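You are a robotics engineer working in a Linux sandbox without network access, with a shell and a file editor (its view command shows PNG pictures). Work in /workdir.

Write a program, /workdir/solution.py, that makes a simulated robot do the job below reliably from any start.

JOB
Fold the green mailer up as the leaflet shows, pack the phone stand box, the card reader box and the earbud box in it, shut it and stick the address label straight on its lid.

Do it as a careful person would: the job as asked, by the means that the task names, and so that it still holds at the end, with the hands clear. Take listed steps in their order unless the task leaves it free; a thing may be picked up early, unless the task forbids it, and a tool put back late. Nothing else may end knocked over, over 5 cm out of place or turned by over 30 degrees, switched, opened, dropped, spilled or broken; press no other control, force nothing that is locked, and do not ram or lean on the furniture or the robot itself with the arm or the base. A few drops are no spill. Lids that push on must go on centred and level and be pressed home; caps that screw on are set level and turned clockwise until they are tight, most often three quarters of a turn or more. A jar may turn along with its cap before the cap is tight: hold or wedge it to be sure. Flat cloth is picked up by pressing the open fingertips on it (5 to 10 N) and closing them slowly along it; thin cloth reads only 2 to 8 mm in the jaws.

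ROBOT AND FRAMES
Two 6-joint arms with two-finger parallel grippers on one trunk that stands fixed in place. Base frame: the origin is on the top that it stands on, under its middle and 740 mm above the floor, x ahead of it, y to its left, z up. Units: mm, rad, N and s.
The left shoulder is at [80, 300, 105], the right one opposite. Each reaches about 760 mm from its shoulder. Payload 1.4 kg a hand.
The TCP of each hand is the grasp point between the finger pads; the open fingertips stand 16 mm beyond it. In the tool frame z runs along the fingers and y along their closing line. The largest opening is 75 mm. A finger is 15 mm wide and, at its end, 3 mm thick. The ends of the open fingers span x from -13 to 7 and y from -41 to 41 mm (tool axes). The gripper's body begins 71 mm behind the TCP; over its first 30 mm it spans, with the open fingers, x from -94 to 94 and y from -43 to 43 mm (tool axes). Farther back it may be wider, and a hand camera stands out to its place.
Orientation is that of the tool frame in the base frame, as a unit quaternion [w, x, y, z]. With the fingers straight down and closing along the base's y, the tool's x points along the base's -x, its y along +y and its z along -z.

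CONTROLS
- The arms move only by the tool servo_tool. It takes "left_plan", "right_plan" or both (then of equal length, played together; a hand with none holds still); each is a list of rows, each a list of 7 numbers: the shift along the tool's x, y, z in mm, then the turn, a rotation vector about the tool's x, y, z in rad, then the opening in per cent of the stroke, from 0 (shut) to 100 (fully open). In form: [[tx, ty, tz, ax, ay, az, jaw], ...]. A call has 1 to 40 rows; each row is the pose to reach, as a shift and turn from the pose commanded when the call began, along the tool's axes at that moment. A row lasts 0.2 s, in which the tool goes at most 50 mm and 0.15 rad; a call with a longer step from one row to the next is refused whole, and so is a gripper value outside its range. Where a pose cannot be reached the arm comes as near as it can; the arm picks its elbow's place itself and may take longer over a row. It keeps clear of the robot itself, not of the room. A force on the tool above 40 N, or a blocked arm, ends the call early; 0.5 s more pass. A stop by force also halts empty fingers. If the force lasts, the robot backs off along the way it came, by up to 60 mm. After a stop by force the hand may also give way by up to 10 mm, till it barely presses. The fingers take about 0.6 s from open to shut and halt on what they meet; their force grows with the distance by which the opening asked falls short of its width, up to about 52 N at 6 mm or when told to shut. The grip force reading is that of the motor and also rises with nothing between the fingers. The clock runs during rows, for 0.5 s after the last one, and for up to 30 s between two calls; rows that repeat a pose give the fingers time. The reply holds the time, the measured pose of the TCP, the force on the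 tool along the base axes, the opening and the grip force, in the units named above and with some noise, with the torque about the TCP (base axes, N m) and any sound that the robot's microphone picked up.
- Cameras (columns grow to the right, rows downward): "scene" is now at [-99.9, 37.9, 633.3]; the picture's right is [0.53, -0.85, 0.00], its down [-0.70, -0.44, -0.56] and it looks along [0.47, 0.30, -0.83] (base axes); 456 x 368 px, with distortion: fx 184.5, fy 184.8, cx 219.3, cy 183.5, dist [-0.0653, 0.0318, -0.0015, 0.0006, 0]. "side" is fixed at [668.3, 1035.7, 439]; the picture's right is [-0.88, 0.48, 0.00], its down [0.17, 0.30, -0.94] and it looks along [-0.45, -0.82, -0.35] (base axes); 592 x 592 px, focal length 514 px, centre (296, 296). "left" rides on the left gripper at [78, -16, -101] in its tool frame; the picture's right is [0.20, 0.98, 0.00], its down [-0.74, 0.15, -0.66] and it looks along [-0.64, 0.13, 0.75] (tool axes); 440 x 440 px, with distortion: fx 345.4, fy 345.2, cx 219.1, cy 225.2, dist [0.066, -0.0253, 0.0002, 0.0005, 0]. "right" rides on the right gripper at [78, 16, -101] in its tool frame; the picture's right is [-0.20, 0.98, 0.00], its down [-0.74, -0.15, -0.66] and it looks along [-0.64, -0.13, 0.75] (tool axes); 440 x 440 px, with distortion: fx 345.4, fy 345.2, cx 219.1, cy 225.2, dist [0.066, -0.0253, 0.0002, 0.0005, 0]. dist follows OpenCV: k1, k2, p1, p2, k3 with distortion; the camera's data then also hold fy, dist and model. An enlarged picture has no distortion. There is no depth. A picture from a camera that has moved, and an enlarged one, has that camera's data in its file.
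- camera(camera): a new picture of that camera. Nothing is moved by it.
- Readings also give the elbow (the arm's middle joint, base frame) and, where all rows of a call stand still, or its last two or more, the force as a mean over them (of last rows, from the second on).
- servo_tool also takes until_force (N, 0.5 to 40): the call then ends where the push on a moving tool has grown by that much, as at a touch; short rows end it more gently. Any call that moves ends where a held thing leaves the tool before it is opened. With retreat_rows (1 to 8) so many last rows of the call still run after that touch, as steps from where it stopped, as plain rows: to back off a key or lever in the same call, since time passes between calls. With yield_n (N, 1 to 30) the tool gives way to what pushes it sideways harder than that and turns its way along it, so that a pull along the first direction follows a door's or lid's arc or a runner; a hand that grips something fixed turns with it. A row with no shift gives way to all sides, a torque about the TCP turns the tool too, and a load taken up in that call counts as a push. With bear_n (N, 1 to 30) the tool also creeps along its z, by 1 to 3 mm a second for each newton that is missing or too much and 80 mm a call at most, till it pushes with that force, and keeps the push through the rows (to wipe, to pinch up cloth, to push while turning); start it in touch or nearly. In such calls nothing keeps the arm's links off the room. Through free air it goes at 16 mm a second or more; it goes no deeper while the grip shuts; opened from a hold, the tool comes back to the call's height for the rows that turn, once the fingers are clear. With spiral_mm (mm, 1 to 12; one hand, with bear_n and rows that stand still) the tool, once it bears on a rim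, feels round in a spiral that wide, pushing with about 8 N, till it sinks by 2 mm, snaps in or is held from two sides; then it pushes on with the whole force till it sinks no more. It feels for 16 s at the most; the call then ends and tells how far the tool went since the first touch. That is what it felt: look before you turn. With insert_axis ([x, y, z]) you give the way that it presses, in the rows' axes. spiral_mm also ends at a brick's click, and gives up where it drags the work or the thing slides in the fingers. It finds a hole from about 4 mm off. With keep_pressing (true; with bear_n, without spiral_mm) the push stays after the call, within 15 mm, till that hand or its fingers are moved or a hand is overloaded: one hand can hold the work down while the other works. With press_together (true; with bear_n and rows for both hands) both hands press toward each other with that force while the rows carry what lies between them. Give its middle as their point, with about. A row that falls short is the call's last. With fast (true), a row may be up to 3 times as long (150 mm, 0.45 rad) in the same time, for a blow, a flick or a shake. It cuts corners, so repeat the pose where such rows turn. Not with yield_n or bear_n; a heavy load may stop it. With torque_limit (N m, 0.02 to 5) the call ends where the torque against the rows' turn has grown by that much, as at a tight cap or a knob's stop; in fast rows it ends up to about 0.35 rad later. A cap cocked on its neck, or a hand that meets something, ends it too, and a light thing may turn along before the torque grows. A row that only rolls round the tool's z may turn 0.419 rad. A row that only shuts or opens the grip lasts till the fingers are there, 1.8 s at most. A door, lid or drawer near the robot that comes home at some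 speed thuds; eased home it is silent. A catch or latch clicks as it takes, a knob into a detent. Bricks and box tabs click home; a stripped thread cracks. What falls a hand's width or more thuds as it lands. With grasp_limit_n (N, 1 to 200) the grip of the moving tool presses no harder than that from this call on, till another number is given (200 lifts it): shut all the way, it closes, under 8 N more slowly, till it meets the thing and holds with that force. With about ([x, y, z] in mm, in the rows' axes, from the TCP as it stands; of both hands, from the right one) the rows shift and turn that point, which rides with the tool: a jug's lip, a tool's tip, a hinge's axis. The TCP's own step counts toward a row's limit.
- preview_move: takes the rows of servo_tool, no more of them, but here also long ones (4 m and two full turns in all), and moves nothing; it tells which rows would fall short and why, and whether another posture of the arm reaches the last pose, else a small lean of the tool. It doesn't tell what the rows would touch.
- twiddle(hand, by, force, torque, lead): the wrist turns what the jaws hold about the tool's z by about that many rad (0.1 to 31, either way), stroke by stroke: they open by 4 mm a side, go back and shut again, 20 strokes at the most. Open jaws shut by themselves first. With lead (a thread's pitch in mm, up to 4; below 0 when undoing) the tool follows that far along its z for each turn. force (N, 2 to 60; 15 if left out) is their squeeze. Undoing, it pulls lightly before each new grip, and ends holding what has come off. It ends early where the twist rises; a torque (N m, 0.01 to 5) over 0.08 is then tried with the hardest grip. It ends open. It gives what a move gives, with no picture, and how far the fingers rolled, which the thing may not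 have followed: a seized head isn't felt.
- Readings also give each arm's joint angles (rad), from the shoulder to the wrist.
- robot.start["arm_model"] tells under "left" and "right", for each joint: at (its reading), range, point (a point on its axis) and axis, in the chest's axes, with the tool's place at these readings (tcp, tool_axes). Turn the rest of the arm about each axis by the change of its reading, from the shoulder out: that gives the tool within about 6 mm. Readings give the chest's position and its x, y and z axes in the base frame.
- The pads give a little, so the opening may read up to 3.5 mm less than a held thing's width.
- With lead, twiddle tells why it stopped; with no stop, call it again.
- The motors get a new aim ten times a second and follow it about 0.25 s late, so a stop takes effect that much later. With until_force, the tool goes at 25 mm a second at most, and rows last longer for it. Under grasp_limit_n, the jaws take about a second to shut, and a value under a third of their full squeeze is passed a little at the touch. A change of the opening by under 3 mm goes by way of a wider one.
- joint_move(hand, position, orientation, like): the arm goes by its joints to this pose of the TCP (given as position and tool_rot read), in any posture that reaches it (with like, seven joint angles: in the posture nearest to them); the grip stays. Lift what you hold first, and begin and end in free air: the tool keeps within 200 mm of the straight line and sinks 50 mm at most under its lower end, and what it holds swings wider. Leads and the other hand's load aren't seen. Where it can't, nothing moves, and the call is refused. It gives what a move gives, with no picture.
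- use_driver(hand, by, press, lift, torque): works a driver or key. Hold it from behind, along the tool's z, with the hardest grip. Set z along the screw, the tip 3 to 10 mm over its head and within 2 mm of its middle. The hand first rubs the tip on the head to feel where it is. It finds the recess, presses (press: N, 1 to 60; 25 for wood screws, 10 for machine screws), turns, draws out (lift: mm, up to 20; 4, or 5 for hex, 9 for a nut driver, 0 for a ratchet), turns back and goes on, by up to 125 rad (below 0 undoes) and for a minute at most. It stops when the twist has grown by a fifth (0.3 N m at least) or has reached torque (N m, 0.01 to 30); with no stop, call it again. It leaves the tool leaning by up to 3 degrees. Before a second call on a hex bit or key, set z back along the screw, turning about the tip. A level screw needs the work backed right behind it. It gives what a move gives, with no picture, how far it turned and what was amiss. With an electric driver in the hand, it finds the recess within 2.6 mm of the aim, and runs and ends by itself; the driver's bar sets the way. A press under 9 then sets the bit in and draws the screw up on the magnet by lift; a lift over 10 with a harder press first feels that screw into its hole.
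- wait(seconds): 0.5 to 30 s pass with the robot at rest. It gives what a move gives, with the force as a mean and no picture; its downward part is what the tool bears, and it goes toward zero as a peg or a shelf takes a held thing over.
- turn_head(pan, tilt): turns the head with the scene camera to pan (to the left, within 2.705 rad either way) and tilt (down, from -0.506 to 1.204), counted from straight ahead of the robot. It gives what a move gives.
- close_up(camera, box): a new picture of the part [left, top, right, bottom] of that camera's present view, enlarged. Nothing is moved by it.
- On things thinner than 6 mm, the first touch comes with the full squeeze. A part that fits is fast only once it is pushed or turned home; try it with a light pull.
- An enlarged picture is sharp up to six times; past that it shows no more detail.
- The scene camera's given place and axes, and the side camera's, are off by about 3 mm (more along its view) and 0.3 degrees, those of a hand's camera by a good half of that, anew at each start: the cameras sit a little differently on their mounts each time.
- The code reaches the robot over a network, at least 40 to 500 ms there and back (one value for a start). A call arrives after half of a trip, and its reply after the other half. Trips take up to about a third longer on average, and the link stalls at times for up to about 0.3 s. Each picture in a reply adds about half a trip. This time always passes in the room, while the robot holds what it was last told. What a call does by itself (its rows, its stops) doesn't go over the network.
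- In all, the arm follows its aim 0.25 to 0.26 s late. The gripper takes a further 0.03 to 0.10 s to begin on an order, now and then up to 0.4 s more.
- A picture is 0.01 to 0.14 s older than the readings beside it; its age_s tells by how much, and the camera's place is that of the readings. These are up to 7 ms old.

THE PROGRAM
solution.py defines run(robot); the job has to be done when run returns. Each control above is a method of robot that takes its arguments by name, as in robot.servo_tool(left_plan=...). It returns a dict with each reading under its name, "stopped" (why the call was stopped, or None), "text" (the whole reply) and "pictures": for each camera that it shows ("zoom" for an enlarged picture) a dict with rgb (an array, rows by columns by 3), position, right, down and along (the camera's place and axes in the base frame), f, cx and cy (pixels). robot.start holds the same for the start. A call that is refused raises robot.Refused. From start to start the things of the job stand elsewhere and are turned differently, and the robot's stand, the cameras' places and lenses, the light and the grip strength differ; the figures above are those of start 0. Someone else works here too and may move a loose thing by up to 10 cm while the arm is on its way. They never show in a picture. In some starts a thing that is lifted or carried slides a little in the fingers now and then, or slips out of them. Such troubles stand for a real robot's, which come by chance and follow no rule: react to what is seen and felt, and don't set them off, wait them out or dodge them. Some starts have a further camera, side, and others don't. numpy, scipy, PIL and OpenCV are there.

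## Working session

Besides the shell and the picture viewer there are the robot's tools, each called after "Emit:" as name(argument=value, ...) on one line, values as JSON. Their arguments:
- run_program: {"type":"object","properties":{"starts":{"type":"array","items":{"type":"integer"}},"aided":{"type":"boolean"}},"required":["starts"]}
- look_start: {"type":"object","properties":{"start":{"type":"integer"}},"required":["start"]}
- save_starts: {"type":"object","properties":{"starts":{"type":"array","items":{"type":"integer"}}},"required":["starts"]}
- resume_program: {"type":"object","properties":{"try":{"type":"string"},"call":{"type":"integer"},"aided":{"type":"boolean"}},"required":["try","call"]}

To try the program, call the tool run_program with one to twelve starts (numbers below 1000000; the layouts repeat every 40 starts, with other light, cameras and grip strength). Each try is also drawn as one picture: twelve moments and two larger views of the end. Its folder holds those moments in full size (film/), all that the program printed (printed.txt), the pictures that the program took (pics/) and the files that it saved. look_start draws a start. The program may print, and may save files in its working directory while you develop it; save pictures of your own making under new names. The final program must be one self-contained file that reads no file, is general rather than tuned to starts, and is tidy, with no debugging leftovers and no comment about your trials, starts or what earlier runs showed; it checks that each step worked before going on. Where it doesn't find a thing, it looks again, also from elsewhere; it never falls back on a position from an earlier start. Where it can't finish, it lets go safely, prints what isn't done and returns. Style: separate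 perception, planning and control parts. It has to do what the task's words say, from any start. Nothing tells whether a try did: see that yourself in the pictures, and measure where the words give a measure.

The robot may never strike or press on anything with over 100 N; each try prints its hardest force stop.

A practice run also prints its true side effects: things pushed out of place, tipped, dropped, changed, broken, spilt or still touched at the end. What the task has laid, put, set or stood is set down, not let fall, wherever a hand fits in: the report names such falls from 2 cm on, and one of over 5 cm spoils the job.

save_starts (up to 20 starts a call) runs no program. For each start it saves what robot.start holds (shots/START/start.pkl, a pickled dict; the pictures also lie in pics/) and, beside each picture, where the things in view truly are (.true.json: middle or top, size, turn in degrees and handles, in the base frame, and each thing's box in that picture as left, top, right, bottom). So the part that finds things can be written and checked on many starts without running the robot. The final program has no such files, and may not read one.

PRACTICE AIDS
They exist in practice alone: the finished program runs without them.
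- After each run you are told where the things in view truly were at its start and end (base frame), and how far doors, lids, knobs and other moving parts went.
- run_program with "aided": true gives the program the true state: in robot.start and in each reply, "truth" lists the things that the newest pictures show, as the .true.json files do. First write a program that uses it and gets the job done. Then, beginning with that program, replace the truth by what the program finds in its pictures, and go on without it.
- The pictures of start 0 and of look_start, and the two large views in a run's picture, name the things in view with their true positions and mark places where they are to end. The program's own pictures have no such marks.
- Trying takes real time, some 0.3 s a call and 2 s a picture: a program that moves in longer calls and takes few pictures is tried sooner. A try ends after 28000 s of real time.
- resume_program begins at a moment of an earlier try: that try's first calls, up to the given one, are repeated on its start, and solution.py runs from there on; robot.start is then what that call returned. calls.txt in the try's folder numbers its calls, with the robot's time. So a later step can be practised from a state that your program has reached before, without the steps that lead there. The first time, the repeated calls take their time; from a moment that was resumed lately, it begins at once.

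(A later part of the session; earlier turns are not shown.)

```bash
cd /workdir; cat dev/p6_work.py; cat dev/p8_job.py
```

```text
# ----------------------------------------------------------------------------
# Control, part 2: carrying out plans
# ----------------------------------------------------------------------------

HOLD_FORCE = 24.0


class Hands:
    """Takes the hands through free air and along the stations of a plan."""

    def __init__(self, arms, eyes):
        self.arms, self.eyes = arms, eyes
        self.room = Room({hand: arms[hand].kin for hand in HANDS}, np.eye(4), {})
        self.angles = {}
        self.rng = np.random.default_rng(0)
        self.holder = None

    def refresh(self):
        self.room.place, self.room.things, self.angles = self.eyes.place, self.eyes.solids(), self.eyes.angles

    def expect(self, *args, **more):
        self.eyes.expect(*args, **more)
        self.refresh()

    def glance(self, hand):
        """Lines a hand up with the mailer by its own camera."""
        was = self.room.place
        self.eyes.track(self.eyes.hand_view(hand))
        self.refresh()
        distance, turn = gap(was, self.room.place)
        if distance + 150 * turn > 25:
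            raise Trouble("the mailer has moved")

    def balls(self, hand):
        arm = self.arms[hand]
        return coarse(arm_balls(arm.kin, arm.true_q, arm.opening))

    def check(self, why):
        if why:
            raise Trouble(why)

    def way(self, hand, start, goal, openings, solids, load=None):
        """Rows that lead through free air from some true joint angles to others."""
        kin = self.arms[hand].kin
        way = route(kin, start, goal, openings, solids, [self.balls(other(hand))], self.rng, load)
        if way is None:
            raise Trouble(f"no free way for the {hand} hand")
        return [(stop - kin.departure(stop - kin.errors[:6]), np.zeros(6), jaw if load is None else 0) for stop, jaw in way]

    def travel(self, hand, q, opening):
        arm = self.arms[hand]
        self.check(self.arms.play({hand: self.way(hand, arm.true_q, q, (arm.opening, opening), self.room.solids(self.angles))}, grasp_limit_n=200))

    def reach(self, hand, station):
        self.travel(hand, self.arms[hand].kin.solve(self.room.place @ station.pose)[0], station.opening)

    def make_way(self, hand, balls):
        """Takes a hand clear of some balls, if it is not."""
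        arm = self.arms[hand]
        kin, solids = arm.kin, self.room.solids(self.angles)
        if clearance(arm_balls(kin, arm.true_q[None], arm.opening), {}, balls, ("table",))[0] > 20:
            return
        q = np.column_stack([*grid(np.linspace(-1.6, 0.6, 12), (-0.2, 0.1, 0.4), (0.9, 1.3), (0.6, 1.1), [np.pi / 2], [0.0])])
        free = clearance(arm_balls(kin, q, arm.opening), solids, [*balls, self.balls(other(hand))])
        self.travel(hand, q[np.argmin(np.abs(q - arm.true_q) @ [3, 1, 1, 1, 1, 1] - free)], arm.jaw)

    def goal(self, station, force=NO_FORCE):
        return Goal(self.room.place @ station.pose, station.opening, force, station.spot)

    def hold(self, hand, stations):
        """Presses the mailer down."""
        self.reach(hand, stations[-1])
        self.glance(hand)
        self.press(hand, self.room.place @ stations[0].pose, HOLD_FORCE)
        self.holder = hand

    def let_go(self):
        hand, self.holder = self.holder, None
        if hand:
            self.arms.move({hand: [Goal(force=-EZ * HOLD_FORCE / 3), Goal(shift(14 * EZ) @ self.arms[hand].aim)]})

    def step(self, hand, goals, **options):
        """Moves the working hand; the holding hand leans against its push."""
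        paths = {hand: goals}
        if self.holder:
            paths[self.holder] = [Goal(force=-EZ * HOLD_FORCE - 0.5 * goal.force * [1, 1, 0]) for goal in goals]
        self.check(self.arms.move(paths, **options))

    def follow(self, hand, stations, effort=0.0):
        """Goes along stations, pushing as hard as it takes where they say so. Returns that force and what it lacks, mm."""
        arm, lag = self.arms[hand], 0.0
        for station in stations:
            if station.push is None:
                effort = 0.0
                self.step(hand, [self.goal(station)], step=12 if station.touch and station.tag != "near" else 25)
                if station.tag == "near":
                    self.glance(hand)
                    self.step(hand, [self.goal(station)])
                    self.arms.settle([hand])
                self.trace(hand, station, effort, 0)
                continue
            push, effort = self.room.place[:3, :3] @ station.push, max(effort, 3.0 * bool(station.grip and station.push[2] > 0.2))
            for _ in range(4 if station is stations[-1] else 2):
                goal = self.goal(station, effort * push)
                self.step(hand, [goal], step=10)
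                lag = (apply(goal.pose, station.spot) - apply(arm.pose, station.spot)) @ push
                self.trace(hand, station, effort, lag)
                if abs(lag) > 1:
                    effort = np.clip(effort + 0.9 * lag / max(push @ arm.softness(station.spot) @ push, 0.8), 0, 18)
                if abs(lag) < (1.5 if station is stations[-1] else 6):
                    break
        return effort, lag

    def trace(self, hand, station, effort, lag):
        pass

    def prepare(self, plan):
        """Brings the hands to the start of a plan, the holder pressing."""
        self.make_way(plan.hand, [self.room.sweep(other(plan.hand), plan.holder)] if plan.holder else [])
        if plan.holder:
            self.hold(other(plan.hand), plan.holder)
        else:
            self.make_way(other(plan.hand), [self.room.sweep(plan.hand, plan.stations)])
        self.reach(plan.hand, plan.stations[0])

    def press(self, hand, T, force, spot=(1, 0, TIP)):
        """Sets the tool down at about a pose and presses there. Gives the pose at the height that it was found."""
        self.step(hand, [Goal(shift(4 * EZ) @ T), Goal(shift(-5 * EZ) @ T)], step=4, hold=1)
        height = (apply(self.arms[hand].pose, spot) - apply(T, spot))[2]
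        self.trace(hand, Station(T[None], 0, {}, spot=spot, tag="feel"), force, height)
        T = shift(height * EZ) @ T
        self.step(hand, [Goal(T, force=-force * t * EZ, spot=spot) for t in (0.6, 1)])
        return T

    def transfer(self, plan, name):
        """Carries a box from where the hand's camera finds it."""
        hand, arm, was = plan.hand, self.arms[plan.hand], self.room.things[name]
        above, take, lifted, over, near, put, off = plan.stations
        place = self.room.place
        self.prepare(plan)
        found = self.eyes.find_box(self.eyes.hand_view(hand), name)
        self.refresh()
        box = self.room.things[name]
        distance, turn = gap(was.pose, box.pose)
        if not found or distance + 60 * turn > 30:
            raise Trouble(f"the {name} is not where it was")
        source = box.pose @ inv(was.pose) @ place
        held, solids = inv(source @ take.pose), self.room.solids(self.angles)
        del solids[name]
        ends = arm.kin.solve(np.array([source @ lifted.pose, place @ over.pose]))[0]
        way = self.way(hand, *ends, [box.size[1]] * 2, solids, apply(held, box.corners))
        self.step(hand, [Goal(shift(22 * EZ) @ source @ take.pose)])
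        self.arms.settle([hand], tolerance=2)
        self.step(hand, [Goal(source @ take.pose)], step=12)
        self.step(hand, [Goal(opening=0)], hold=2, grasp_limit_n=35)
        if abs(arm.opening - box.size[1]) > 5:
            self.step(hand, [Goal(opening=take.opening), Goal(source @ above.pose)], grasp_limit_n=200)
            raise Trouble(f"the {name} was missed")
        self.step(hand, [Goal(source @ lifted.pose)])
        if self.arms.play({hand: way}) and abs(arm.opening - box.size[1]) > 5:
            raise Trouble(f"the {name} slipped from the hand")
        self.arms.move({hand: [Goal(place @ over.pose), Goal(place @ near.pose)]}, step=20)
        self.arms.settle([hand])
        self.arms.move({hand: [Goal(place @ put.pose)]}, step=10)
        self.step(hand, [Goal(opening=put.opening)], hold=1, grasp_limit_n=200)
        self.step(hand, [Goal(place @ off.pose)], step=15)
        T = place @ put.pose @ held @ box.pose
        self.eyes.belief.put(name, [*T[:2, 3], yaw_of(T)], [4, 4, 0.08])
        found = self.eyes.find_box(self.eyes.hand_view(hand), name) or self.eyes.find_box(self.eyes.whole_view(), name)
        self.refresh()
        if not found:
            raise Trouble(f"the {name} was lost on the way")

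    def slide(self, plan):
        """Moves the mailer by its front wall."""
        hand, arm = plan.hand, self.arms[plan.hand]
        self.prepare(plan)
        _, astride, grip, *way, off, above = plan.stations
        self.glance(hand)
        self.follow(hand, [astride])
        self.step(hand, [self.goal(grip), Goal(opening=0)], step=2, hold=2, grasp_limit_n=30)
        held = arm.opening < 8
        if held:
            self.step(hand, [Goal(s.place @ s.pose) for s in way], step=16, turn=0.06)
            self.arms.settle([hand], tolerance=2)
            self.expect(place=way[-1].place, slip=4)
        self.step(hand, [Goal(opening=CARD), self.goal(off)], step=2, grasp_limit_n=200)
        self.step(hand, [self.goal(above)])
        return held

    def pinch(self, plan, name, wanted, press=27.0, squeeze=7.0):
        """Pinches a flap up, again and again till it should rest at the angle wanted. Returns whether the edge stayed on the finger."""
        hand, arm = plan.hand, self.arms[plan.hand]
        self.prepare(plan)
        _, near, _, down, *lift = plan.stations
        self.follow(hand, [near])
        first, length = -1 if lift[-1].pose[2, 1] > 0 else 1, FLAPS[name][0]
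        axis, most = self.room.place[:3, :3] @ PANELS[name].axis, np.degrees(gap(down.pose, lift[-1].pose)[1])
        T, corners = self.room.place @ down.pose, tip_corners(down.opening, first)
        inner = corners[apply(T, corners)[:, 2] < apply(T, corners)[:, 2].min() + 1].mean(0)
        middle = inner * [1, 0, 1]
        seated = self.press(hand, turn_about(apply(T, inner), -axis * CARD / down.opening) @ T, press, middle)
        seated = turn_about(apply(seated, middle), axis * (rotvec(arm.pose[:3, :3] @ seated[:3, :3].T) @ axis)) @ seated
        self.trace(hand, Station(T[None], 0, {}, tag="feel"), 0, np.degrees(rotvec(seated[:3, :3] @ T[:3, :3].T) @ axis))
        pivot, rest, held = apply(seated, inner), self.angles.get(name, 0) + self.angles.get("top" + name[-1], 0), True

        def rolled(angle, width, opening=None, share=1.0):
            spot = inner + first * (width - down.opening) / 2 * EY
            T = turn_about(pivot, axis * np.radians(angle)) @ seated
            return Goal(shift(pivot - apply(T, spot)) @ T, opening, -press * EZ, middle + (spot - middle) * min(share, 1))

        for _ in range(3):
            start = max(rest - 12, 0) if name == "back" else 1.0 * (rest > 8)
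            width = length * np.cos(np.radians(rest - start)) + 3
            if rest > 8:
                self.step(hand, [rolled(start, arm.opening)])
            ramp = [rolled(start + a, width, 0, a + (rest > 8)) for a in (np.linspace(0, 2, 10) if rest > 8 else np.linspace(0, 6, 36))]
            for k in range(0, len(ramp), 6 if self.verbose == 2 else 40):
                self.step(hand, ramp[k:k + (6 if self.verbose == 2 else 40)], grasp_limit_n=squeeze)
                self.trace(hand, down, 0, np.degrees(rotvec(arm.pose[:3, :3] @ seated[:3, :3].T) @ axis))
            width, top = arm.opening, most - start + rest + 2
            held = width > length * np.cos(np.radians(rest - start)) - 12
            if held:
                self.step(hand, [rolled(a, width) for a in np.linspace(start + 8, most, 7)], turn=0.1, hold=8)
                self.trace(hand, lift[-1], 0, 0)
                held, rest = arm.opening > width - 12, rest_after(top)
            if held:
                self.step(hand, [rolled(a, arm.opening) for a in np.linspace(most, most - top + rest, 4)[1:]], turn=0.1)
                width = min(arm.opening + 10, FULL)
                self.step(hand, [rolled(most - top + rest, width, width)], grasp_limit_n=200)
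                self.trace(hand, lift[1], 0, 0)
            if not held or rest >= wanted:
                break
        aim = arm.aim
        self.step(hand, [Goal(force=-press / 2 * EZ, spot=inner), Goal(shift(-10 * aim[:3, 2]) @ aim), Goal(shift(-60 * aim[:3, 2]) @ aim)], step=15)
        self.expect({name: rest}, 8, slip=3)
        return held

    def fold(self, plan, seconds, name, rest):
        """Pushes a panel along a plan, holds it there for a while, and eases it back to where it rests."""
        self.prepare(plan)
        effort, lag = self.follow(plan.hand, plan.stations[1:])
        if seconds:
            self.arms.wait(seconds)
        self.trace(plan.hand, plan.stations[-1], effort, lag)
        pushes = [s for s in plan.stations if s.push is not None][::-1]
        last = next((s for s in pushes if s.angles[name] < rest - 5), pushes[-1])
        back = pushes[1:pushes.index(last) + 1]
        R = self.room.place[:3, :3]
        goals = [self.goal(s, R @ s.push * effort * 0.7 * max(0, s.angles[name] - rest) / (pushes[0].angles[name] - rest)) for s in back]
        self.step(plan.hand, goals + [Goal(shift(-8 * R @ last.push) @ self.room.place @ last.pose)], step=14)
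        self.let_go()
        self.expect({name: rest}, 8, slip=4)


# ----------------------------------------------------------------------------
# The job, step by step
# ----------------------------------------------------------------------------

class Job(Hands):

    def __init__(self, robot):
        arms = Arms(robot)
        super().__init__(arms, Eyes(arms))

    def attempt(self, step, *args, tries=4):
        """Runs a step; after trouble it frees the hands, looks again and starts the step anew."""
        for left in range(tries)[::-1]:
            try:
                return step(*args)
            except Trouble as trouble:
                print(f"{step.__name__}: {trouble}")
                self.let_go()
                if not left:
                    raise
                self.look_round()

    def look(self, *hands):
        """Looks at the mailer from the head and from some hands."""
        for hand in hands:
            self.eyes.track(self.eyes.hand_view(hand))
        self.eyes.track(self.eyes.head_view(apply(self.eyes.place, (-50, 0, 40)), 230))
        self.refresh()

    def look_round(self):
        self.look()
        view = self.eyes.whole_view()
        self.eyes.ground.add(view)
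        for name in ("label", *ITEMS):
            self.eyes.find_box(view, name)
        self.refresh()

    def survey(self):
        """Finds the things, and learns how each arm errs by looking at the blank from several postures."""
        eyes, view = self.eyes, self.eyes.scene_view(self.eyes.head)
        if not eyes.find_blank(view):
            raise Trouble("the mailer was not found")
        for name in ("label", *ITEMS):
            eyes.find_box(view, name)
        self.refresh()
        aims = apply(self.room.place, [(x, y, 0) for x in (-90, 0, 80) for y in (-130, 0, 130)])
        for hand in sorted(HANDS, key=lambda h: np.linalg.norm(self.arms[h].tip - aims[4])):
            arm, used = self.arms[hand], []
            self.make_way(other(hand), [np.array([[*aims[4][:2], z, 200] for z in (100, 300)])])
            for _ in range(8):
                q = lookouts(self.room, {}, hand, arm.mount, aims, (260, 380), self.rng, [self.balls(other(hand))])
                fresh = np.min([np.minimum(np.linalg.norm(q - each, axis=1), 1.3) for each in used], 0) if used else 0
                self.travel(hand, q[np.argmax(fresh - 0.3 * np.linalg.norm(q - arm.true_q, axis=1))], FULL)
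                if eyes.fit(eyes.hand_view(hand), "mailer", (12, 7, 4, 2.5, 2), rough=len(used) < 3):
                    used.append(arm.true_q)
                self.refresh()
                if len(used) == 5:
                    break
            else:
                raise Trouble(f"the {hand} arm could not be calibrated")
        for point in ((200, -500), (200, 500), self.room.place[:2, 3]):
            view = eyes.turn_head(point)
            eyes.ground.add(view)
            for name in ("label", *ITEMS):
                if name not in eyes.belief:
                    eyes.find_box(view, name)
        self.refresh()

    def park(self, name, places):
        """Moves a box out of the way of the blank at some places, if it is in it."""
        box = self.room.things[name]
        if distance_to_blank(box.corners[:, :2], places).min() < 70:
            plan = plan_transfer(self.room, self.angles, name, parking(self.room, self.eyes.ground, name, places))
            if plan:
                self.transfer(plan, name)

    def planned(self, plan):
        if plan is None:
            raise Trouble("no way to do it was found")
        return plan

    def lift(self, name, wanted):
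        """Pinches a flap up till it rests at an angle."""
        plan = self.planned(plan_pinch(self.room, self.angles, name))
        self.pinch(plan, name, wanted)
        self.look(plan.hand)
        if self.angles[name] + self.angles.get("top" + name[-1], 0) < wanted - 6:
            raise Trouble(f"the {name} flap did not stay up")

    def move_mailer(self, goal):
        for _ in range(5):
            distance, turn = gap(self.room.place, goal)
            if distance + 150 * turn < 15:
                return
            plan = self.planned(plan_slide(self.room, self.angles, goal))
            self.slide(plan)
            self.look(plan.hand)
        raise Trouble("the mailer did not follow")

    def stand(self, plan, name, seconds, least):
        self.fold(self.planned(plan), seconds, name, 90)
        self.look(plan.hand)
        if self.angles[name] < least:
            raise Trouble(f"the {name} panel did not stay up")
```

Emit:
run_program(starts=[18,23,9], aided=true)

```text
start 18: the program ran to its end; ended at 136 s after 93 calls; force stops 0; side effects: none; picture: runs/038_start18/film.png
truly, at the start (base frame, mm): green mailer middle [271.0, 169.0, 2.0], turned 103.0 degrees; phone stand box middle [226.0, -181.0, 9.0], turned -142.0 degrees; green mailer inside top [267.0, 168.0, 3.0], turned 103.0 degrees; card reader box middle [108.0, -107.0, 9.0], turned -79.0 degrees; earbud box middle [344.0, -295.0, 10.0], turned -116.0 degrees; address label middle [263.0, 490.0, 75.0], turned 51.0 degrees; green mailer right front ear middle [332.0, 314.0, 2.0], turned to -0.0 degrees (shut 90.0, open 0.0); green mailer front wall middle [362.0, 190.0, 2.0], turned to 0.0 degrees (shut 90.0, open 0.0); green mailer right outer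 wall middle [240.0, 301.0, 2.0], turned to 0.0 degrees (shut 90.0, open 0.0); green mailer right wall top middle [232.0, 336.0, 2.0], turned to 0.0 degrees (shut 90.0, open 0.0); green mailer right inner wall middle [224.0, 371.0, 2.0], turned to 0.0 degrees (shut 90.0, open 0.0); green mailer left front ear middle [391.0, 66.0, 2.0], turned to -0.0 degrees (shut 90.0, open 0.0); green mailer right back ear middle [152.0, 272.0, 2.0], turned to 0.0 degrees (shut 90.0, open 0.0); label feeder middle [235.0, 514.0, 38.0], turned 51.0 degrees; green mailer back wall middle [179.0, 147.0, 2.0], turned to -0.0 degrees (shut 90.0, open 0.0); green mailer left inner wall middle [319.0, -33.0, 2.0], turned to 0.0 degrees (shut 90.0, open 0.0)
truly, at the end (base frame, mm): green mailer middle [271.0, 169.0, 2.0], turned 103.0 degrees; phone stand box middle [226.0, -181.0, 9.0], turned -142.0 degrees; green mailer inside top [267.0, 168.0, 3.0], turned 103.0 degrees; card reader box middle [108.0, -107.0, 9.0], turned -79.0 degrees; earbud box middle [344.0, -295.0, 10.0], turned -116.0 degrees; address label middle [263.0, 490.0, 75.0], turned 51.0 degrees; green mailer front wall middle [362.0, 190.0, 5.0], turned to 5.9 degrees (shut 90.0, open 0.0); green mailer left outer wall middle [302.0, 36.0, 2.0], turned to 0.3 degrees (shut 90.0, open 0.0); green mailer back wall middle [179.0, 147.0, 2.0], turned to -0.0 degrees (shut 90.0, open 0.0); green mailer left front ear middle [390.0, 66.0, 5.0], turned to 0.0 degrees (shut 90.0, open 0.0); green mailer left wall top middle [310.0, 1.0, 2.0], turned to -0.0 degrees (shut 90.0, open 0.0); green mailer left back ear middle [210.0, 23.0, 2.0], turned to 0.0 degrees (shut 90.0, open 0.0); green mailer right outer wall middle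 [240.0, 301.0, 2.0], turned to 0.1 degrees (shut 90.0, open 0.0); green mailer right front ear middle [332.0, 314.0, 5.0], turned to 0.0 degrees (shut 90.0, open 0.0); green mailer left inner wall middle [318.0, -33.0, 2.0], turned to -0.0 degrees (shut 90.0, open 0.0); green mailer right back ear middle [152.0, 272.0, 2.0], turned to 0.0 degrees (shut 90.0, open 0.0)
truly, parts that move: green mailer right front ear turns from 90 (shut) to 0 (open) degrees: -0 at the start, -0 to -0 on the way, 0 at the end; green mailer front wall turns from 90 (shut) to 0 (open) degrees: 0 at the start, 0 to 12.2 on the way, 5.9 at the end; green mailer right outer wall turns from 90 (shut) to 0 (open) degrees: 0 at the start, 0 to 0.1 on the way, 0.1 at the end; green mailer right wall top turns from 90 (shut) to 0 (open) degrees: 0 at the start, 0 to 0 on the way, -0 at the end; green mailer right inner wall turns from 90 (shut) to 0 (open) degrees: 0 at the start, 0 to 0 on the way, 0 at the end; green mailer left front ear turns from 90 (shut) to 0 (open) degrees: -0 at the start, -0 to -0 on the way, 0 at the end; green mailer right back ear turns from 90 (shut) to 0 (open) degrees: 0 at the start, 0 to 0 on the way, 0 at the end; green mailer back wall turns from 90 (shut) to 0 (open) degrees: -0 at the start, -0 to -0 on the way, -0 at the end
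Trouble('the front flap did not stay up')

start 23: the program ran to its end; ended at 133 s after 91 calls; force stops 0; side effects: none; picture: runs/038_start23/film.png
truly, at the start (base frame, mm): green mailer middle [259.0, 95.0, 2.0], turned 86.0 degrees; phone stand box middle [284.0, -264.0, 9.0], turned 64.0 degrees; green mailer inside top [255.0, 95.0, 3.0], turned 86.0 degrees; card reader box middle [3.0, -109.0, 9.0], turned 95.0 degrees; earbud box middle [328.0, -152.0, 10.0], turned -24.0 degrees; address label middle [266.0, 519.0, 75.0], turned 106.0 degrees; green mailer right front ear middle [360.0, 216.0, 2.0], turned to -0.0 degrees (shut 90.0, open 0.0); green mailer right inner wall middle [272.0, 301.0, 2.0], turned to 0.0 degrees (shut 90.0, open 0.0); green mailer right wall top middle [270.0, 266.0, 2.0], turned to 0.0 degrees (shut 90.0, open 0.0); green mailer right outer wall middle [268.0, 230.0, 2.0], turned to 0.0 degrees (shut 90.0, open 0.0); green mailer front wall middle [352.0, 89.0, 2.0], turned to 0.0 degrees (shut 90.0, open 0.0); green mailer right back ear middle [175.0, 228.0, 2.0], turned to 0.0 degrees (shut 90.0, open 0.0); green mailer left inner wall middle [246.0, -112.0, 2.0], turned to 0.0 degrees (shut 90.0, open 0.0); label feeder middle [230.0, 509.0, 38.0], turned 106.0 degrees; green mailer left front ear middle [343.0, -38.0, 2.0], turned to -0.0 degrees (shut 90.0, open 0.0); green mailer left wall top middle [248.0, -77.0, 2.0], turned to 0.0 degrees (shut 90.0, open 0.0)
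truly, at the end (base frame, mm): green mailer middle [261.0, 95.0, 2.0], turned 86.0 degrees; phone stand box middle [284.0, -264.0, 9.0], turned 64.0 degrees; green mailer inside top [257.0, 95.0, 3.0], turned 86.0 degrees; card reader box middle [3.0, -109.0, 9.0], turned 95.0 degrees; earbud box middle [328.0, -152.0, 10.0], turned -24.0 degrees; address label middle [266.0, 519.0, 75.0], turned 106.0 degrees; green mailer front wall middle [354.0, 88.0, 4.0], turned to 3.8 degrees (shut 90.0, open 0.0); green mailer back wall middle [167.0, 101.0, 2.0], turned to -0.0 degrees (shut 90.0, open 0.0); green mailer right outer wall middle [270.0, 230.0, 2.0], turned to 0.1 degrees (shut 90.0, open 0.0); green mailer right front ear middle [362.0, 216.0, 4.0], turned to 0.0 degrees (shut 90.0, open 0.0); green mailer right wall top middle [273.0, 266.0, 2.0], turned to -0.1 degrees (shut 90.0, open 0.0); green mailer right back ear middle [177.0, 228.0, 2.0], turned to 0.0 degrees (shut 90.0, open 0.0); green mailer left outer wall middle [251.0, -41.0, 2.0], turned to 0.1 degrees (shut 90.0, open 0.0); green mailer left front ear middle [344.0, -39.0, 4.0], turned to 0.0 degrees (shut 90.0, open 0.0); green mailer right inner wall middle [275.0, 301.0, 2.0], turned to -0.0 degrees (shut 90.0, open 0.0); green mailer left back ear middle [160.0, -26.0, 2.0], turned to 0.0 degrees (shut 90.0, open 0.0)
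truly, parts that move: green mailer right front ear turns from 90 (shut) to 0 (open) degrees: -0 at the start, -0 to -0 on the way, 0 at the end; green mailer right inner wall turns from 90 (shut) to 0 (open) degrees: 0 at the start, 0 to 0 on the way, -0 at the end; green mailer right wall top turns from 90 (shut) to 0 (open) degrees: 0 at the start, -0.1 to 0 on the way, -0.1 at the end; green mailer right outer wall turns from 90 (shut) to 0 (open) degrees: 0 at the start, 0 to 0.8 on the way, 0.1 at the end; green mailer front wall turns from 90 (shut) to 0 (open) degrees: 0 at the start, 0 to 10.1 on the way, 3.8 at the end; green mailer right back ear turns from 90 (shut) to 0 (open) degrees: 0 at the start, 0 to 0 on the way, 0 at the end; green mailer left inner wall turns from 90 (shut) to 0 (open) degrees: 0 at the start, 0 to 0 on the way, 0 at the end; green mailer left front ear turns from 90 (shut) to 0 (open) degrees: -0 at the start, -0 to -0 on the way, 0 at the end
Trouble('the front flap did not stay up')

start 9: the program ran to its end; ended at 157 s after 91 calls; force stops 0; side effects: none; picture: runs/038_start9/film.png
truly, at the start (base frame, mm): green mailer middle [296.0, 206.0, 2.0], turned 77.0 degrees; phone stand box middle [236.0, -88.0, 9.0], turned -79.0 degrees; green mailer inside top [292.0, 207.0, 3.0], turned 77.0 degrees; card reader box middle [102.0, -4.0, 9.0], turned 67.0 degrees; earbud box middle [354.0, -126.0, 10.0], turned -66.0 degrees; address label middle [48.0, 491.0, 75.0], turned 83.0 degrees; green mailer right front ear middle [415.0, 308.0, 2.0], turned to -0.0 degrees (shut 90.0, open 0.0); green mailer right outer wall middle [327.0, 338.0, 2.0], turned to 0.0 degrees (shut 90.0, open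 0.0); green mailer right wall top middle [336.0, 373.0, 2.0], turned to 0.0 degrees (shut 90.0, open 0.0); green mailer front wall middle [387.0, 184.0, 2.0], turned to 0.0 degrees (shut 90.0, open 0.0); green mailer right inner wall middle [344.0, 407.0, 2.0], turned to 0.0 degrees (shut 90.0, open 0.0); green mailer right back ear middle [235.0, 351.0, 2.0], turned to 0.0 degrees (shut 90.0, open 0.0); green mailer back wall middle [204.0, 228.0, 2.0], turned to -0.0 degrees (shut 90.0, open 0.0); green mailer left front ear middle [356.0, 60.0, 2.0], turned to -0.0 degrees (shut 90.0, open 0.0); green mailer left outer wall middle [264.0, 74.0, 2.0], turned to 0.0 degrees (shut 90.0, open 0.0); green mailer right lid wing middle [141.0, 362.0, 2.0], turned to 0.0 degrees (shut 90.0, open 0.0)
truly, at the end (base frame, mm): green mailer middle [295.0, 207.0, 2.0], turned 77.0 degrees; phone stand box middle [236.0, -88.0, 9.0], turned -79.0 degrees; green mailer inside top [291.0, 208.0, 3.0], turned 77.0 degrees; card reader box middle [102.0, -4.0, 9.0], turned 67.0 degrees; earbud box middle [354.0, -126.0, 10.0], turned -66.0 degrees; address label middle [48.0, 491.0, 75.0], turned 83.0 degrees; green mailer left outer wall middle [263.0, 75.0, 2.0], turned to 0.1 degrees (shut 90.0, open 0.0); green mailer front wall middle [386.0, 185.0, 2.0], turned to 0.2 degrees (shut 90.0, open 0.0); green mailer left front ear middle [355.0, 61.0, 2.0], turned to 0.0 degrees (shut 90.0, open 0.0); green mailer left wall top middle [255.0, 40.0, 2.0], turned to -0.0 degrees (shut 90.0, open 0.0); green mailer back wall middle [203.0, 229.0, 2.0], turned to -0.0 degrees (shut 90.0, open 0.0); green mailer left back ear middle [175.0, 104.0, 2.0], turned to 0.0 degrees (shut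 90.0, open 0.0); green mailer left inner wall middle [247.0, 5.0, 2.0], turned to -0.0 degrees (shut 90.0, open 0.0); green mailer right outer wall middle [326.0, 339.0, 2.0], turned to 0.1 degrees (shut 90.0, open 0.0); green mailer right front ear middle [415.0, 309.0, 2.0], turned to 0.0 degrees (shut 90.0, open 0.0); green mailer right back ear middle [234.0, 352.0, 2.0], turned to 0.1 degrees (shut 90.0, open 0.0)
truly, parts that move: green mailer right front ear turns from 90 (shut) to 0 (open) degrees: -0 at the start, -0 to -0 on the way, 0 at the end; green mailer right outer wall turns from 90 (shut) to 0 (open) degrees: 0 at the start, 0 to 0.1 on the way, 0.1 at the end; green mailer right wall top turns from 90 (shut) to 0 (open) degrees: 0 at the start, 0 to 0 on the way, 0 at the end; green mailer front wall turns from 90 (shut) to 0 (open) degrees: 0 at the start, 0 to 6.8 on the way, 0.2 at the end; green mailer right inner wall turns from 90 (shut) to 0 (open) degrees: 0 at the start, 0 to 0 on the way, 0 at the end; green mailer right back ear turns from 90 (shut) to 0 (open) degrees: 0 at the start, 0 to 0.1 on the way, 0.1 at the end; green mailer back wall turns from 90 (shut) to 0 (open) degrees: -0 at the start, -0 to -0 on the way, -0 at the end; green mailer left front ear turns from 90 (shut) to 0 (open) degrees: -0 at the start, -0 to -0 on the way, 0 at the end
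Trouble('the front flap did not stay up')
```

```bash
cd /workdir; cat dev/x.py; cat dev/p3_ctl.py; cat dev/p0_geom.py
```

```text
# ---- dev experiment helper (aided)
import os
TN={'front':'front wall','back':'back wall','lid':'lid','tuck':'tuck flap'}
for t_,s_ in (('+','right'),('-','left')):
    for a_,b_ in (('front ear','front ear'),('back ear','back ear'),('outer','outer wall'),('top','wall top'),('inner','inner wall'),('wing','lid wing')): TN[a_+t_]=s_+' '+b_
class Proxy:
    def __init__(s,robot): s.r=robot; s.n=0; s.start=robot.start; s.Refused=robot.Refused; s.tr={}; s.last=[]; s.t=0; s.note(robot.start)
    def note(s,r):
        T=r.get('truth') or []; s.truth=T; s.t=r.get('time_s',s.t)
        for t in T: s.tr[t['name'].replace('green mailer ','')]=t
        s.last=[t['name'].replace('green mailer ','') for t in T]
        for l in r.get('text','').splitlines():
            if 'heard' in l or 'sound' in l.lower(): print('  SOUND',l[:100])
    def __getattr__(s,k):
        def f(**a): s.n+=1; r=getattr(s.r,k)(**a); s.note(r); return r
        return f
def ang(a): return ' '.join('%s=%.0f'%(k.replace('ront ear','e').replace('ack ear','e'),v) for k,v in a.items() if abs(v)>1.5)
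class XE(Eyes):
    TRUE=True; LOG=False
    def truth_angles(s): R=s.robot; return {n:R.tr[t]['now'] for n,t in TN.items() if t in R.last}
    def track(s,view):
        R=s.robot; ta=s.truth_angles(); before=copy.deepcopy(s.belief)
        if s.TRUE: s.expect(ta,0.7)
        ok=Eyes.track(s,view); z,n,met=s.belief.last
        o=''
        if 'green mailer' in R.last:
            m=R.tr['green mailer']; o='err %s %.1f'%(np.round(s.place[:2,3]-m['centre'][:2]).astype(int),wrap(np.degrees(yaw_of(s.place))-m['yaw'],90))
        if s.LOG or not ok: print('   see',view.source,ok,'%d/%d'%(met.sum(),len(met)),o)
        s.k=getattr(s,'k',0)+1; v=copy.copy(view); v.eye=None; v.known={}; v.smooth=v.shares=None
        dump((v,before['mailer'],before.spread('mailer'),s.belief['mailer'],ta,ok,R.truth),'v%03d.pkl'%s.k)
        return ok
class X(Job):
    @staticmethod
    def get(robot,verbose=1):
        P=Proxy(robot)
        if 'arm_model' in robot.start and robot.start.get('time_s',0)<2:
            c=X.__new__(X); A=Arms(P); Hands.__init__(c,A,XE(A)); c.done=[]; c.n=0; c.side=View(robot.start['pictures']['side']) if 'side' in robot.start['pictures'] else None
        else:
            for f in sorted(glob.glob('/workdir/runs/*/ck_*_%.1f.pkl'%robot.start['time_s']))[::-1]:
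                c,P.n,P.tr=undump(f)
                if np.abs(c.arms['left'].q-np.array(robot.start['left_joint angles'])[JOINTS]).max()<.01: break
            else: raise Exception('no checkpoint')
            print('resumed',f)
        c.robot=c.arms.robot=c.eyes.robot=P; c.verbose=verbose; return c
    def do(s,tag,f,*a,tries=2):
        if tag in s.done: return
        t=time.time(); s.attempt(f,*a,tries=tries); s.done.append(tag); s.obs(tag); P=s.robot; s.arms.wait(0.5)
        s.robot=s.arms.robot=s.eyes.robot=None
        dump((s,P.n,P.tr),'ck_%s_%.1f.pkl'%(tag.replace(' ','_'),P.t)); s.robot=s.arms.robot=s.eyes.robot=P
        M=s.room.place; print('DONE',tag,'call',P.n,'t=%.0f'%P.t,np.round(M[:2,3]),'%.0f'%np.degrees(yaw_of(M)),ang(s.angles))
    def look(s,*h):
        Job.look(s,*h)
        if s.eyes.TRUE and s.side and len(s.eyes.truth_angles())<14:
            s.snap(apply(s.room.place,(-30,0,40)),170,'side'); s.expect(s.eyes.truth_angles(),0.7)
    def obs(s,tag): pass
    def snap(s,P,half=100,tag=''):
        if s.side is None: return
        c=s.side; uv=c.project(np.array(P,float)); k=c.f[0]*half/apply(inv(c.pose),P)[2]
        try: r=s.arms.take(s.robot.close_up(camera='side',box=[int(uv[0]-k),int(uv[1]-k),int(uv[0]+k),int(uv[1]+k)]))
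        except s.robot.Refused: return
        s.save(r['pictures']['zoom'],tag)
    def cam(s,cam,tag=''): s.save(s.arms.take(s.robot.camera(camera=cam))['pictures'][cam],tag)
    def save(s,p,tag):
        s.n+=1; cv2.imwrite('s%02d_%s.png'%(s.n,tag.replace(' ','_')),(255*(p['rgb'][:,:,::-1]/255.)**0.7).astype(np.uint8))
    def trace(s,h,st,effort,lag):
        if not s.verbose: return
        if st.tag=='feel': print('  feel %.1f'%lag); return
        if s.verbose==2 and st.tag=='down': s.snap(s.arms[h].tip,55,'down')
        A=s.arms; R=s.robot; a=A[h]; B=inv(s.room.place); now={n:R.tr[t]['now'] for n,t in TN.items() if t in R.last and (abs(R.tr[t]['now']-s.angles.get(n,0))>2.5 or abs(st.angles.get(n,0)-s.angles.get(n,0))>2.5)}
        m=R.tr.get('green mailer'); err=apply(B@a.pose,st.spot)-apply(st.pose,st.spot)
        print(' ',st.tag or '',np.round(apply(B@a.pose,st.spot)).astype(int),'e',np.round(err).astype(int),'f%.0f l%.1f'%(effort,lag),'w%.1f'%a.opening,'M%s y%.0f t%.0f'%(np.round(apply(B,m['centre'])[:2]).astype(int),wrap(m['yaw']-np.degrees(yaw_of(s.room.place)),90),m.get('tilt',0)) if 'green mailer' in R.last else '',ang(now))
    def planned(s,plan):
        plan=Job.planned(s,plan)
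        f=lambda T:'b%.0f d%.0f'%(bearing_of(T[:3,2]),np.degrees(np.arcsin(-T[2,2])))
        if s.verbose: print('PLAN',plan.hand,'%.1f'%plan.cost,f(plan.stations[0].pose),'->',f(plan.stations[-1].pose),'hold '+str(np.round(apply(plan.holder[0].pose,(0,0,TIP))[:2]))+f(plan.holder[0].pose) if plan.holder else '')
        return plan

import sys,traceback
def run(robot):
    out=sys.stdout; sys.stdout=open('log.txt','w',1)
    try: main(robot)
    except Exception as e: traceback.print_exc(limit=-3,file=sys.stdout); print(repr(e)[:100],file=out)
    finally: sys.stdout=out


# ----------------------------------------------------------------------------
# Control, part 1: moving the arms
# ----------------------------------------------------------------------------

LAG = np.array([0.7, 3.0, 1.5, 10, 9.5, 8]) * 1e-3  # by how much friction keeps each turning joint behind its aim
STIFFNESS = np.array([250, 450, 450, 25, 25, 20.0])  # N m for each rad that a joint is held off its aim
NO_FORCE = np.zeros(3)


class Trouble(Exception):
    """A step did not work."""


def read_pose(reply, hand):
    w, x, y, z = reply[hand + "_tool_rot"]
    return pose(Rotation.from_quat([x, y, z, w]).as_matrix(), reply[hand + "_position"])


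class Goal:
    """A true tool pose, a jaw opening, and the force that a spot of the tool is to exert there. None keeps what was."""

    def __init__(self, pose=None, opening=None, force=NO_FORCE, spot=(0, 0, TIP)):
        self.pose, self.opening, self.force, self.spot = pose, opening, force, spot


class Arm:
    """What is known of one arm: its readings, and the aim that it was last given."""

    def __init__(self, hand, start):
        self.hand = hand
        self.kin = Kinematics(start["arm_model"][hand], np.array(start["chest position"]))
        self.heading = np.zeros(6)
        self.q = self.kin.rest.copy()
        self.read(start)
        self.aim_here()
        self.jaw = min(self.opening, FULL)
        self.mount = inv(self.read_pose) @ View(start["pictures"][hand]).pose

    def read(self, reply):
        q = np.array(reply[self.hand + "_joint angles"])[JOINTS]
        self.heading = np.clip(self.heading + (q - self.q) / 0.004, -1, 1)
        self.q, self.read_pose = q, read_pose(reply, self.hand)
        self.opening = reply[self.hand + "_gripper_width"]
        self.grip = reply[self.hand + "_finger_force"]
        self.force = np.array(reply[self.hand + "_force"])

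    def aim_here(self):
        self.q_aim, self.sent = self.q.copy(), self.read_pose
        self.trim, self.drive, self.give = np.zeros((3, 6))

    @property
    def true_q(self):
        return self.q + self.kin.departure(self.q, self.heading)

    @property
    def pose(self):
        """Where the tool truly is."""
        return self.kin.forward(self.true_q)

    @property
    def aim(self):
        return self.kin.true_pose(self.q_aim)

    @property
    def tip(self):
        return apply(self.pose, (0, 0, TIP))

    def camera(self, q, heading, errors):
        """Where the hand's camera is at some readings, if the arm errs so."""
        tool = self.kin.frame_for(errors) @ self.kin.as_read(q + self.kin.departure(q, heading, errors))
        return tool @ self.mount @ pose(rot(errors[27:30]), errors[24:27])

    def levers(self, q, spot):
        """How a spot of the tool moves with each joint, mm for each rad."""
        T, places, turns = self.kin.chain(q)
        return np.cross(turns, apply(T, spot) - places)

    def yielding(self, q, force, spot):
        """How far the soft joints give when a spot of the tool exerts a force."""
        return self.levers(q, spot) @ force / 1000 / STIFFNESS

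    def softness(self, spot):
        """The matrix that turns a force at a spot of the tool into the mm that it gives."""
        levers = self.levers(self.q, spot)
        return levers.T @ (levers / STIFFNESS[:, None]) / 1000


class Arms:
    """Moves both arms along paths of true tool poses."""

    def __init__(self, robot):
        self.robot = robot
        self.arm = {hand: Arm(hand, robot.start) for hand in HANDS}
        self.reply = robot.start

    def __getitem__(self, hand):
        return self.arm[hand]

    def take(self, reply):
        self.reply = reply
        if "left_position" in reply:
            for arm in self.arm.values():
                arm.read(reply)
        return reply

    def wait(self, seconds):
        self.take(self.robot.wait(seconds=seconds))

    def move(self, paths, step=30.0, turn=0.12, hold=0, **options):
        """Runs paths {hand: [Goal, ...]} side by side in straight pieces. Returns None, or why the move ended early."""
        stops = {}
        for hand, path in paths.items():
            arm = self.arm[hand]
            stops[hand] = [(arm.aim, arm.give, arm.jaw)]
            for goal in path:
                T, _, jaw = stops[hand][-1]
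                T = T if goal.pose is None else goal.pose
                give = arm.yielding(arm.kin.inverse(T), goal.force, goal.spot)
                stops[hand].append((T, give, jaw if goal.opening is None else goal.opening))
        rows = {hand: [] for hand in paths}
        for i in range(1, max(len(s) for s in stops.values())):
            ends = {hand: (s[min(i, len(s)) - 1], s[min(i, len(s) - 1)]) for hand, s in stops.items()}
            gaps = [gap(a[0], b[0]) for a, b in ends.values()]
            count = max(1, *(int(np.ceil(max(d / step, a / turn) - 1e-3)) for d, a in gaps))
            for hand, (a, b) in ends.items():
                for t in np.arange(1, count + 1) / count:
                    q = self.arm[hand].kin.inverse(blend(a[0], b[0], t))
                    rows[hand].append((q, a[1] + (b[1] - a[1]) * t, a[2] + (b[2] - a[2]) * t))
        return self.play({hand: r + r[-1:] * hold for hand, r in rows.items()}, **options)

    def play(self, rows, **options):
        """Runs rows {hand: [(joint readings, the joints' give, opening), ...]} of equal length."""
        rows = self.within_limits(rows, 2.8 if options.get("fast") else 1)
        for first in range(0, len(next(iter(rows.values()))), 40):
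            plans, last = {}, {}
            for hand, all_rows in rows.items():
                arm, plans[hand + "_plan"] = self.arm[hand], []
                for q, give, jaw in all_rows[first:first + 40]:
                    arm.drive = np.clip(arm.drive + (q - arm.q_aim) / 0.003, -1, 1)
                    arm.trim = arm.trim * np.exp(-np.abs(q - arm.q_aim).max())
                    arm.q_aim, arm.give, arm.jaw = q, give, jaw
                    T = arm.kin.as_read(np.clip(q + give + arm.trim + LAG * arm.drive, arm.kin.low, arm.kin.high))
                    D = inv(arm.sent) @ T
                    plans[hand + "_plan"].append([*map(float, D[:3, 3]), *map(float, rotvec(D[:3, :3])),
                                                  float(np.clip(100 * jaw / FULL, 0, 100))])
                    last[hand] = T
            reply = self.take(self.robot.servo_tool(**plans, **options))
            short = [line for line in reply["text"].splitlines() if "out of reach" in line or "short by" in line]
            for hand in rows:
                arm = self.arm[hand]
                arm.sent = last[hand]
                if reply["stopped"] or any(line.startswith(hand) for line in short):
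                    arm.aim_here()
            if reply["stopped"] or short:
                return reply["stopped"] or short[0]
        return None

    def within_limits(self, rows, pace):
        """The same rows, with more put in wherever a step would be too long."""
        def fill(a, b):
            share = 0
            for hand in rows:
                ends = np.array([a[hand][0] + a[hand][1], b[hand][0] + b[hand][1]])
                distance, angle = gap(*self.arm[hand].kin.forward(ends))
                share = max(share, distance / 38 / pace, angle / 0.105 / pace, np.abs(ends[0] - ends[1]).max() / 0.2 / pace)
            if share <= 1:
                return [b]
            count = int(np.ceil(share))
            parts = [{h: tuple(u + (v - u) * i / count for u, v in zip(a[h], b[h])) for h in rows} for i in range(count + 1)]
            return [row for pair in zip(parts, parts[1:]) for row in fill(*pair)]

        done = [{hand: (self.arm[hand].q_aim, self.arm[hand].give, self.arm[hand].jaw) for hand in rows}]
        for row in zip(*rows.values()):
            done += fill(done[-1], dict(zip(rows, row)))
        return {hand: [row[hand] for row in done[1:]] for hand in rows}

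    def settle(self, hands, tries=3, tolerance=0.8):
        """Trims the aims in free air until the tools stand where they are wanted."""
        for _ in range(tries):
            off = [self.arm[h] for h in hands if np.linalg.norm(self.arm[h].tip - apply(self.arm[h].aim, (0, 0, TIP))) > tolerance]
            if not off:
                break
            for arm in off:
                arm.trim = np.clip(arm.trim + 0.7 * (arm.q_aim - arm.q), -0.03, 0.03)
            self.play({arm.hand: [(arm.q_aim, arm.give, arm.jaw)] * 2 for arm in off})
import copy

import cv2
import numpy as np
from scipy.sparse.csgraph import dijkstra
from scipy.spatial.transform import Rotation

HANDS = ("left", "right")
EX, EY, EZ = np.eye(3)


# ----------------------------------------------------------------------------
# Geometry
# ----------------------------------------------------------------------------

def unit(v):
    v = np.asarray(v, float)
    return v / np.linalg.norm(v)


def dot(a, b):
    return (a * b).sum(-1)


def rot(vector):
    """Rotation matrix of a rotation vector."""
    return cv2.Rodrigues(np.asarray(vector, float))[0]


def rotvec(R):
    return Rotation.from_matrix(R).as_rotvec()


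def pose(R=np.eye(3), p=(0, 0, 0)):
    T = np.eye(4)
    T[:3, :3], T[:3, 3] = R, p
    return T


def inv(T):
    return pose(T[:3, :3].T, -T[:3, :3].T @ T[:3, 3])


def apply(T, points):
    return np.asarray(points, float) @ T[:3, :3].T + T[:3, 3]


def shift(v):
    return pose(p=v)


def turn_about(point, vector):
    """The motion that turns by a rotation vector about a point."""
    R = rot(vector)
    return pose(R, np.asarray(point, float) - R @ np.asarray(point, float))


def flat_pose(x, y, yaw, z=0.0):
    return pose(rot(EZ * yaw), (x, y, z))


def yaw_of(T):
    return float(np.arctan2(T[1, 0], T[0, 0]))


def wrap(angle, period=2 * np.pi):
    return (angle + period / 2) % period - period / 2


def blend(A, B, t):
    return pose(A[:3, :3] @ rot(rotvec(A[:3, :3].T @ B[:3, :3]) * t), A[:3, 3] * (1 - t) + B[:3, 3] * t)


def gap(A, B):
    """Distance and angle between two poses."""
    return np.linalg.norm(A[:3, 3] - B[:3, 3]), np.linalg.norm(rotvec(A[:3, :3].T @ B[:3, :3]))


def axes(z, x=None, y=None):
    """Tool axes with the fingers along z and the tool's x or y as near as can be to the one given."""
    z = unit(z)
    if y is not None:
        x = unit(np.cross(y, z))
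    y = unit(np.cross(z, x))
    return np.column_stack([np.cross(y, z), y, z])


def inside(polygon, xy):
    """Which of the points lie in the polygon."""
    a, b = polygon[:, None], np.roll(polygon, -1, 0)[:, None]
    x, y = xy[None, :, 0], xy[None, :, 1]
    spans = (a[..., 1] > y) != (b[..., 1] > y)
    rise = np.where(spans, b[..., 1] - a[..., 1], 1.0)
    return (spans & (x < a[..., 0] + (y - a[..., 1]) * (b[..., 0] - a[..., 0]) / rise)).sum(0) % 2 == 1


# ----------------------------------------------------------------------------
# The mailer's die cut. Its frame: x towards the front wall, z up, origin under
# the floor's middle. Names end in + or - for the side of y they lie on.
# ----------------------------------------------------------------------------

CARD = 3.0
HALF_X, HALF_Y = 61.5, 103.0


class Panel:
    """A flat piece of the blank; the outline's closing edge is its crease."""

    def __init__(self, parent, pivot, axis, outline, creases=()):
        self.parent, self.axis = parent, np.array(axis, float)
        self.pivot = np.array([*pivot, CARD / 2])
        self.outline = np.array(outline, float)
        self.cuts = [(self.outline[i], self.outline[i + 1]) for i in range(len(outline) - 1) if i not in creases]


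def die_cut():
    def both(half):
        return half + [(x, -y) for x, y in half[::-1]]

    def across(half):
        return half + [(-x, y) for x, y in half[::-1]]

    notch = [(126.5, 10), (122, 8.9), (118.5, 6), (116.5, 0), (118.5, -6), (122, -8.9), (126.5, -10)]
    corner = [(-285.5 - 22 * np.sin(a), 66 + 22 * np.cos(a)) for a in np.linspace(0, np.pi / 2, 5)]
    panels = {
        "floor": Panel(None, (0, 0), EZ, both([(-HALF_X, HALF_Y), (HALF_X, HALF_Y)]), creases=(0, 1, 2)),
        "front": Panel("floor", (HALF_X, 0), -EY, [(HALF_X, 100), (126.5, 100)] + notch + [(126.5, -100), (HALF_X, -100)], (0, 9)),
        "back": Panel("floor", (-HALF_X, 0), EY, both([(-HALF_X, 100), (-128, 100)]), creases=(0, 1, 2)),
        "lid": Panel("back", (-128, 0), EY, both([(-128, 92.5), (-248.5, 92.5)]), creases=(0, 1, 2)),
        "tuck": Panel("lid", (-248.5, 0), EY, both([(-248.5, 88)] + corner)),
    }
    sides = {
        "front ear": ("front", 100, [(65.7, 100), (65.7, 155), (69, 158.5), (108, 158.5), (123, 133), (124, 100)], ()),
        "back ear": ("back", 100, [(-66, 100), (-66, 155), (-69.5, 158.5), (-110, 158.5), (-123.5, 134), (-125, 100)], ()),
        "outer": ("floor", HALF_Y, across([(63, HALF_Y), (63, 168)]), (1,)),
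        "top": ("outer", 168, across([(60, 168), (60, 174.5)]), (0, 1, 2)),
        "inner": ("top", 174.5, across([(59.5, 174.5), (56.5, 240), (44, 240), (43, 243), (23, 243), (22, 240)]), (2, 3, 4, 6, 7, 8)),
        "wing": ("lid", 92.5, [(-131.5, 92.5), (-134, 104), (-143, 120), (-159, 136), (-181, 149), (-222.5, 149), (-241, 92.5)], ()),
    }
    for side, tag in ((1, "+"), (-1, "-")):
        for name, (parent, crease, outline, creases) in sides.items():
            parent += tag if parent in sides else ""
            panels[name + tag] = Panel(parent, (0, side * crease), side * EX, [(x, side * y) for x, y in outline], creases)
    for x in (-32.5, 32.5):
        for y in (-97.5, 97.5):
            slot = np.array([(x - 13, y - 2.25), (x + 13, y - 2.25), (x + 13, y + 2.25), (x - 13, y + 2.25)])
            panels["floor"].cuts += [(slot[i], slot[i - 1]) for i in range(4)]
            SLOTS.append(slot)
    return panels


SLOTS = []
PANELS = die_cut()


def panel_poses(place, angles):
    """Each panel's pose, for the floor's pose and the creases' angles in degrees."""
    poses = {}
    for name, panel in PANELS.items():
        poses[name] = place if panel.parent is None else poses[panel.parent]
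        if angles.get(name):
            poses[name] = poses[name] @ turn_about(panel.pivot, panel.axis * np.radians(angles[name]))
    return poses
```

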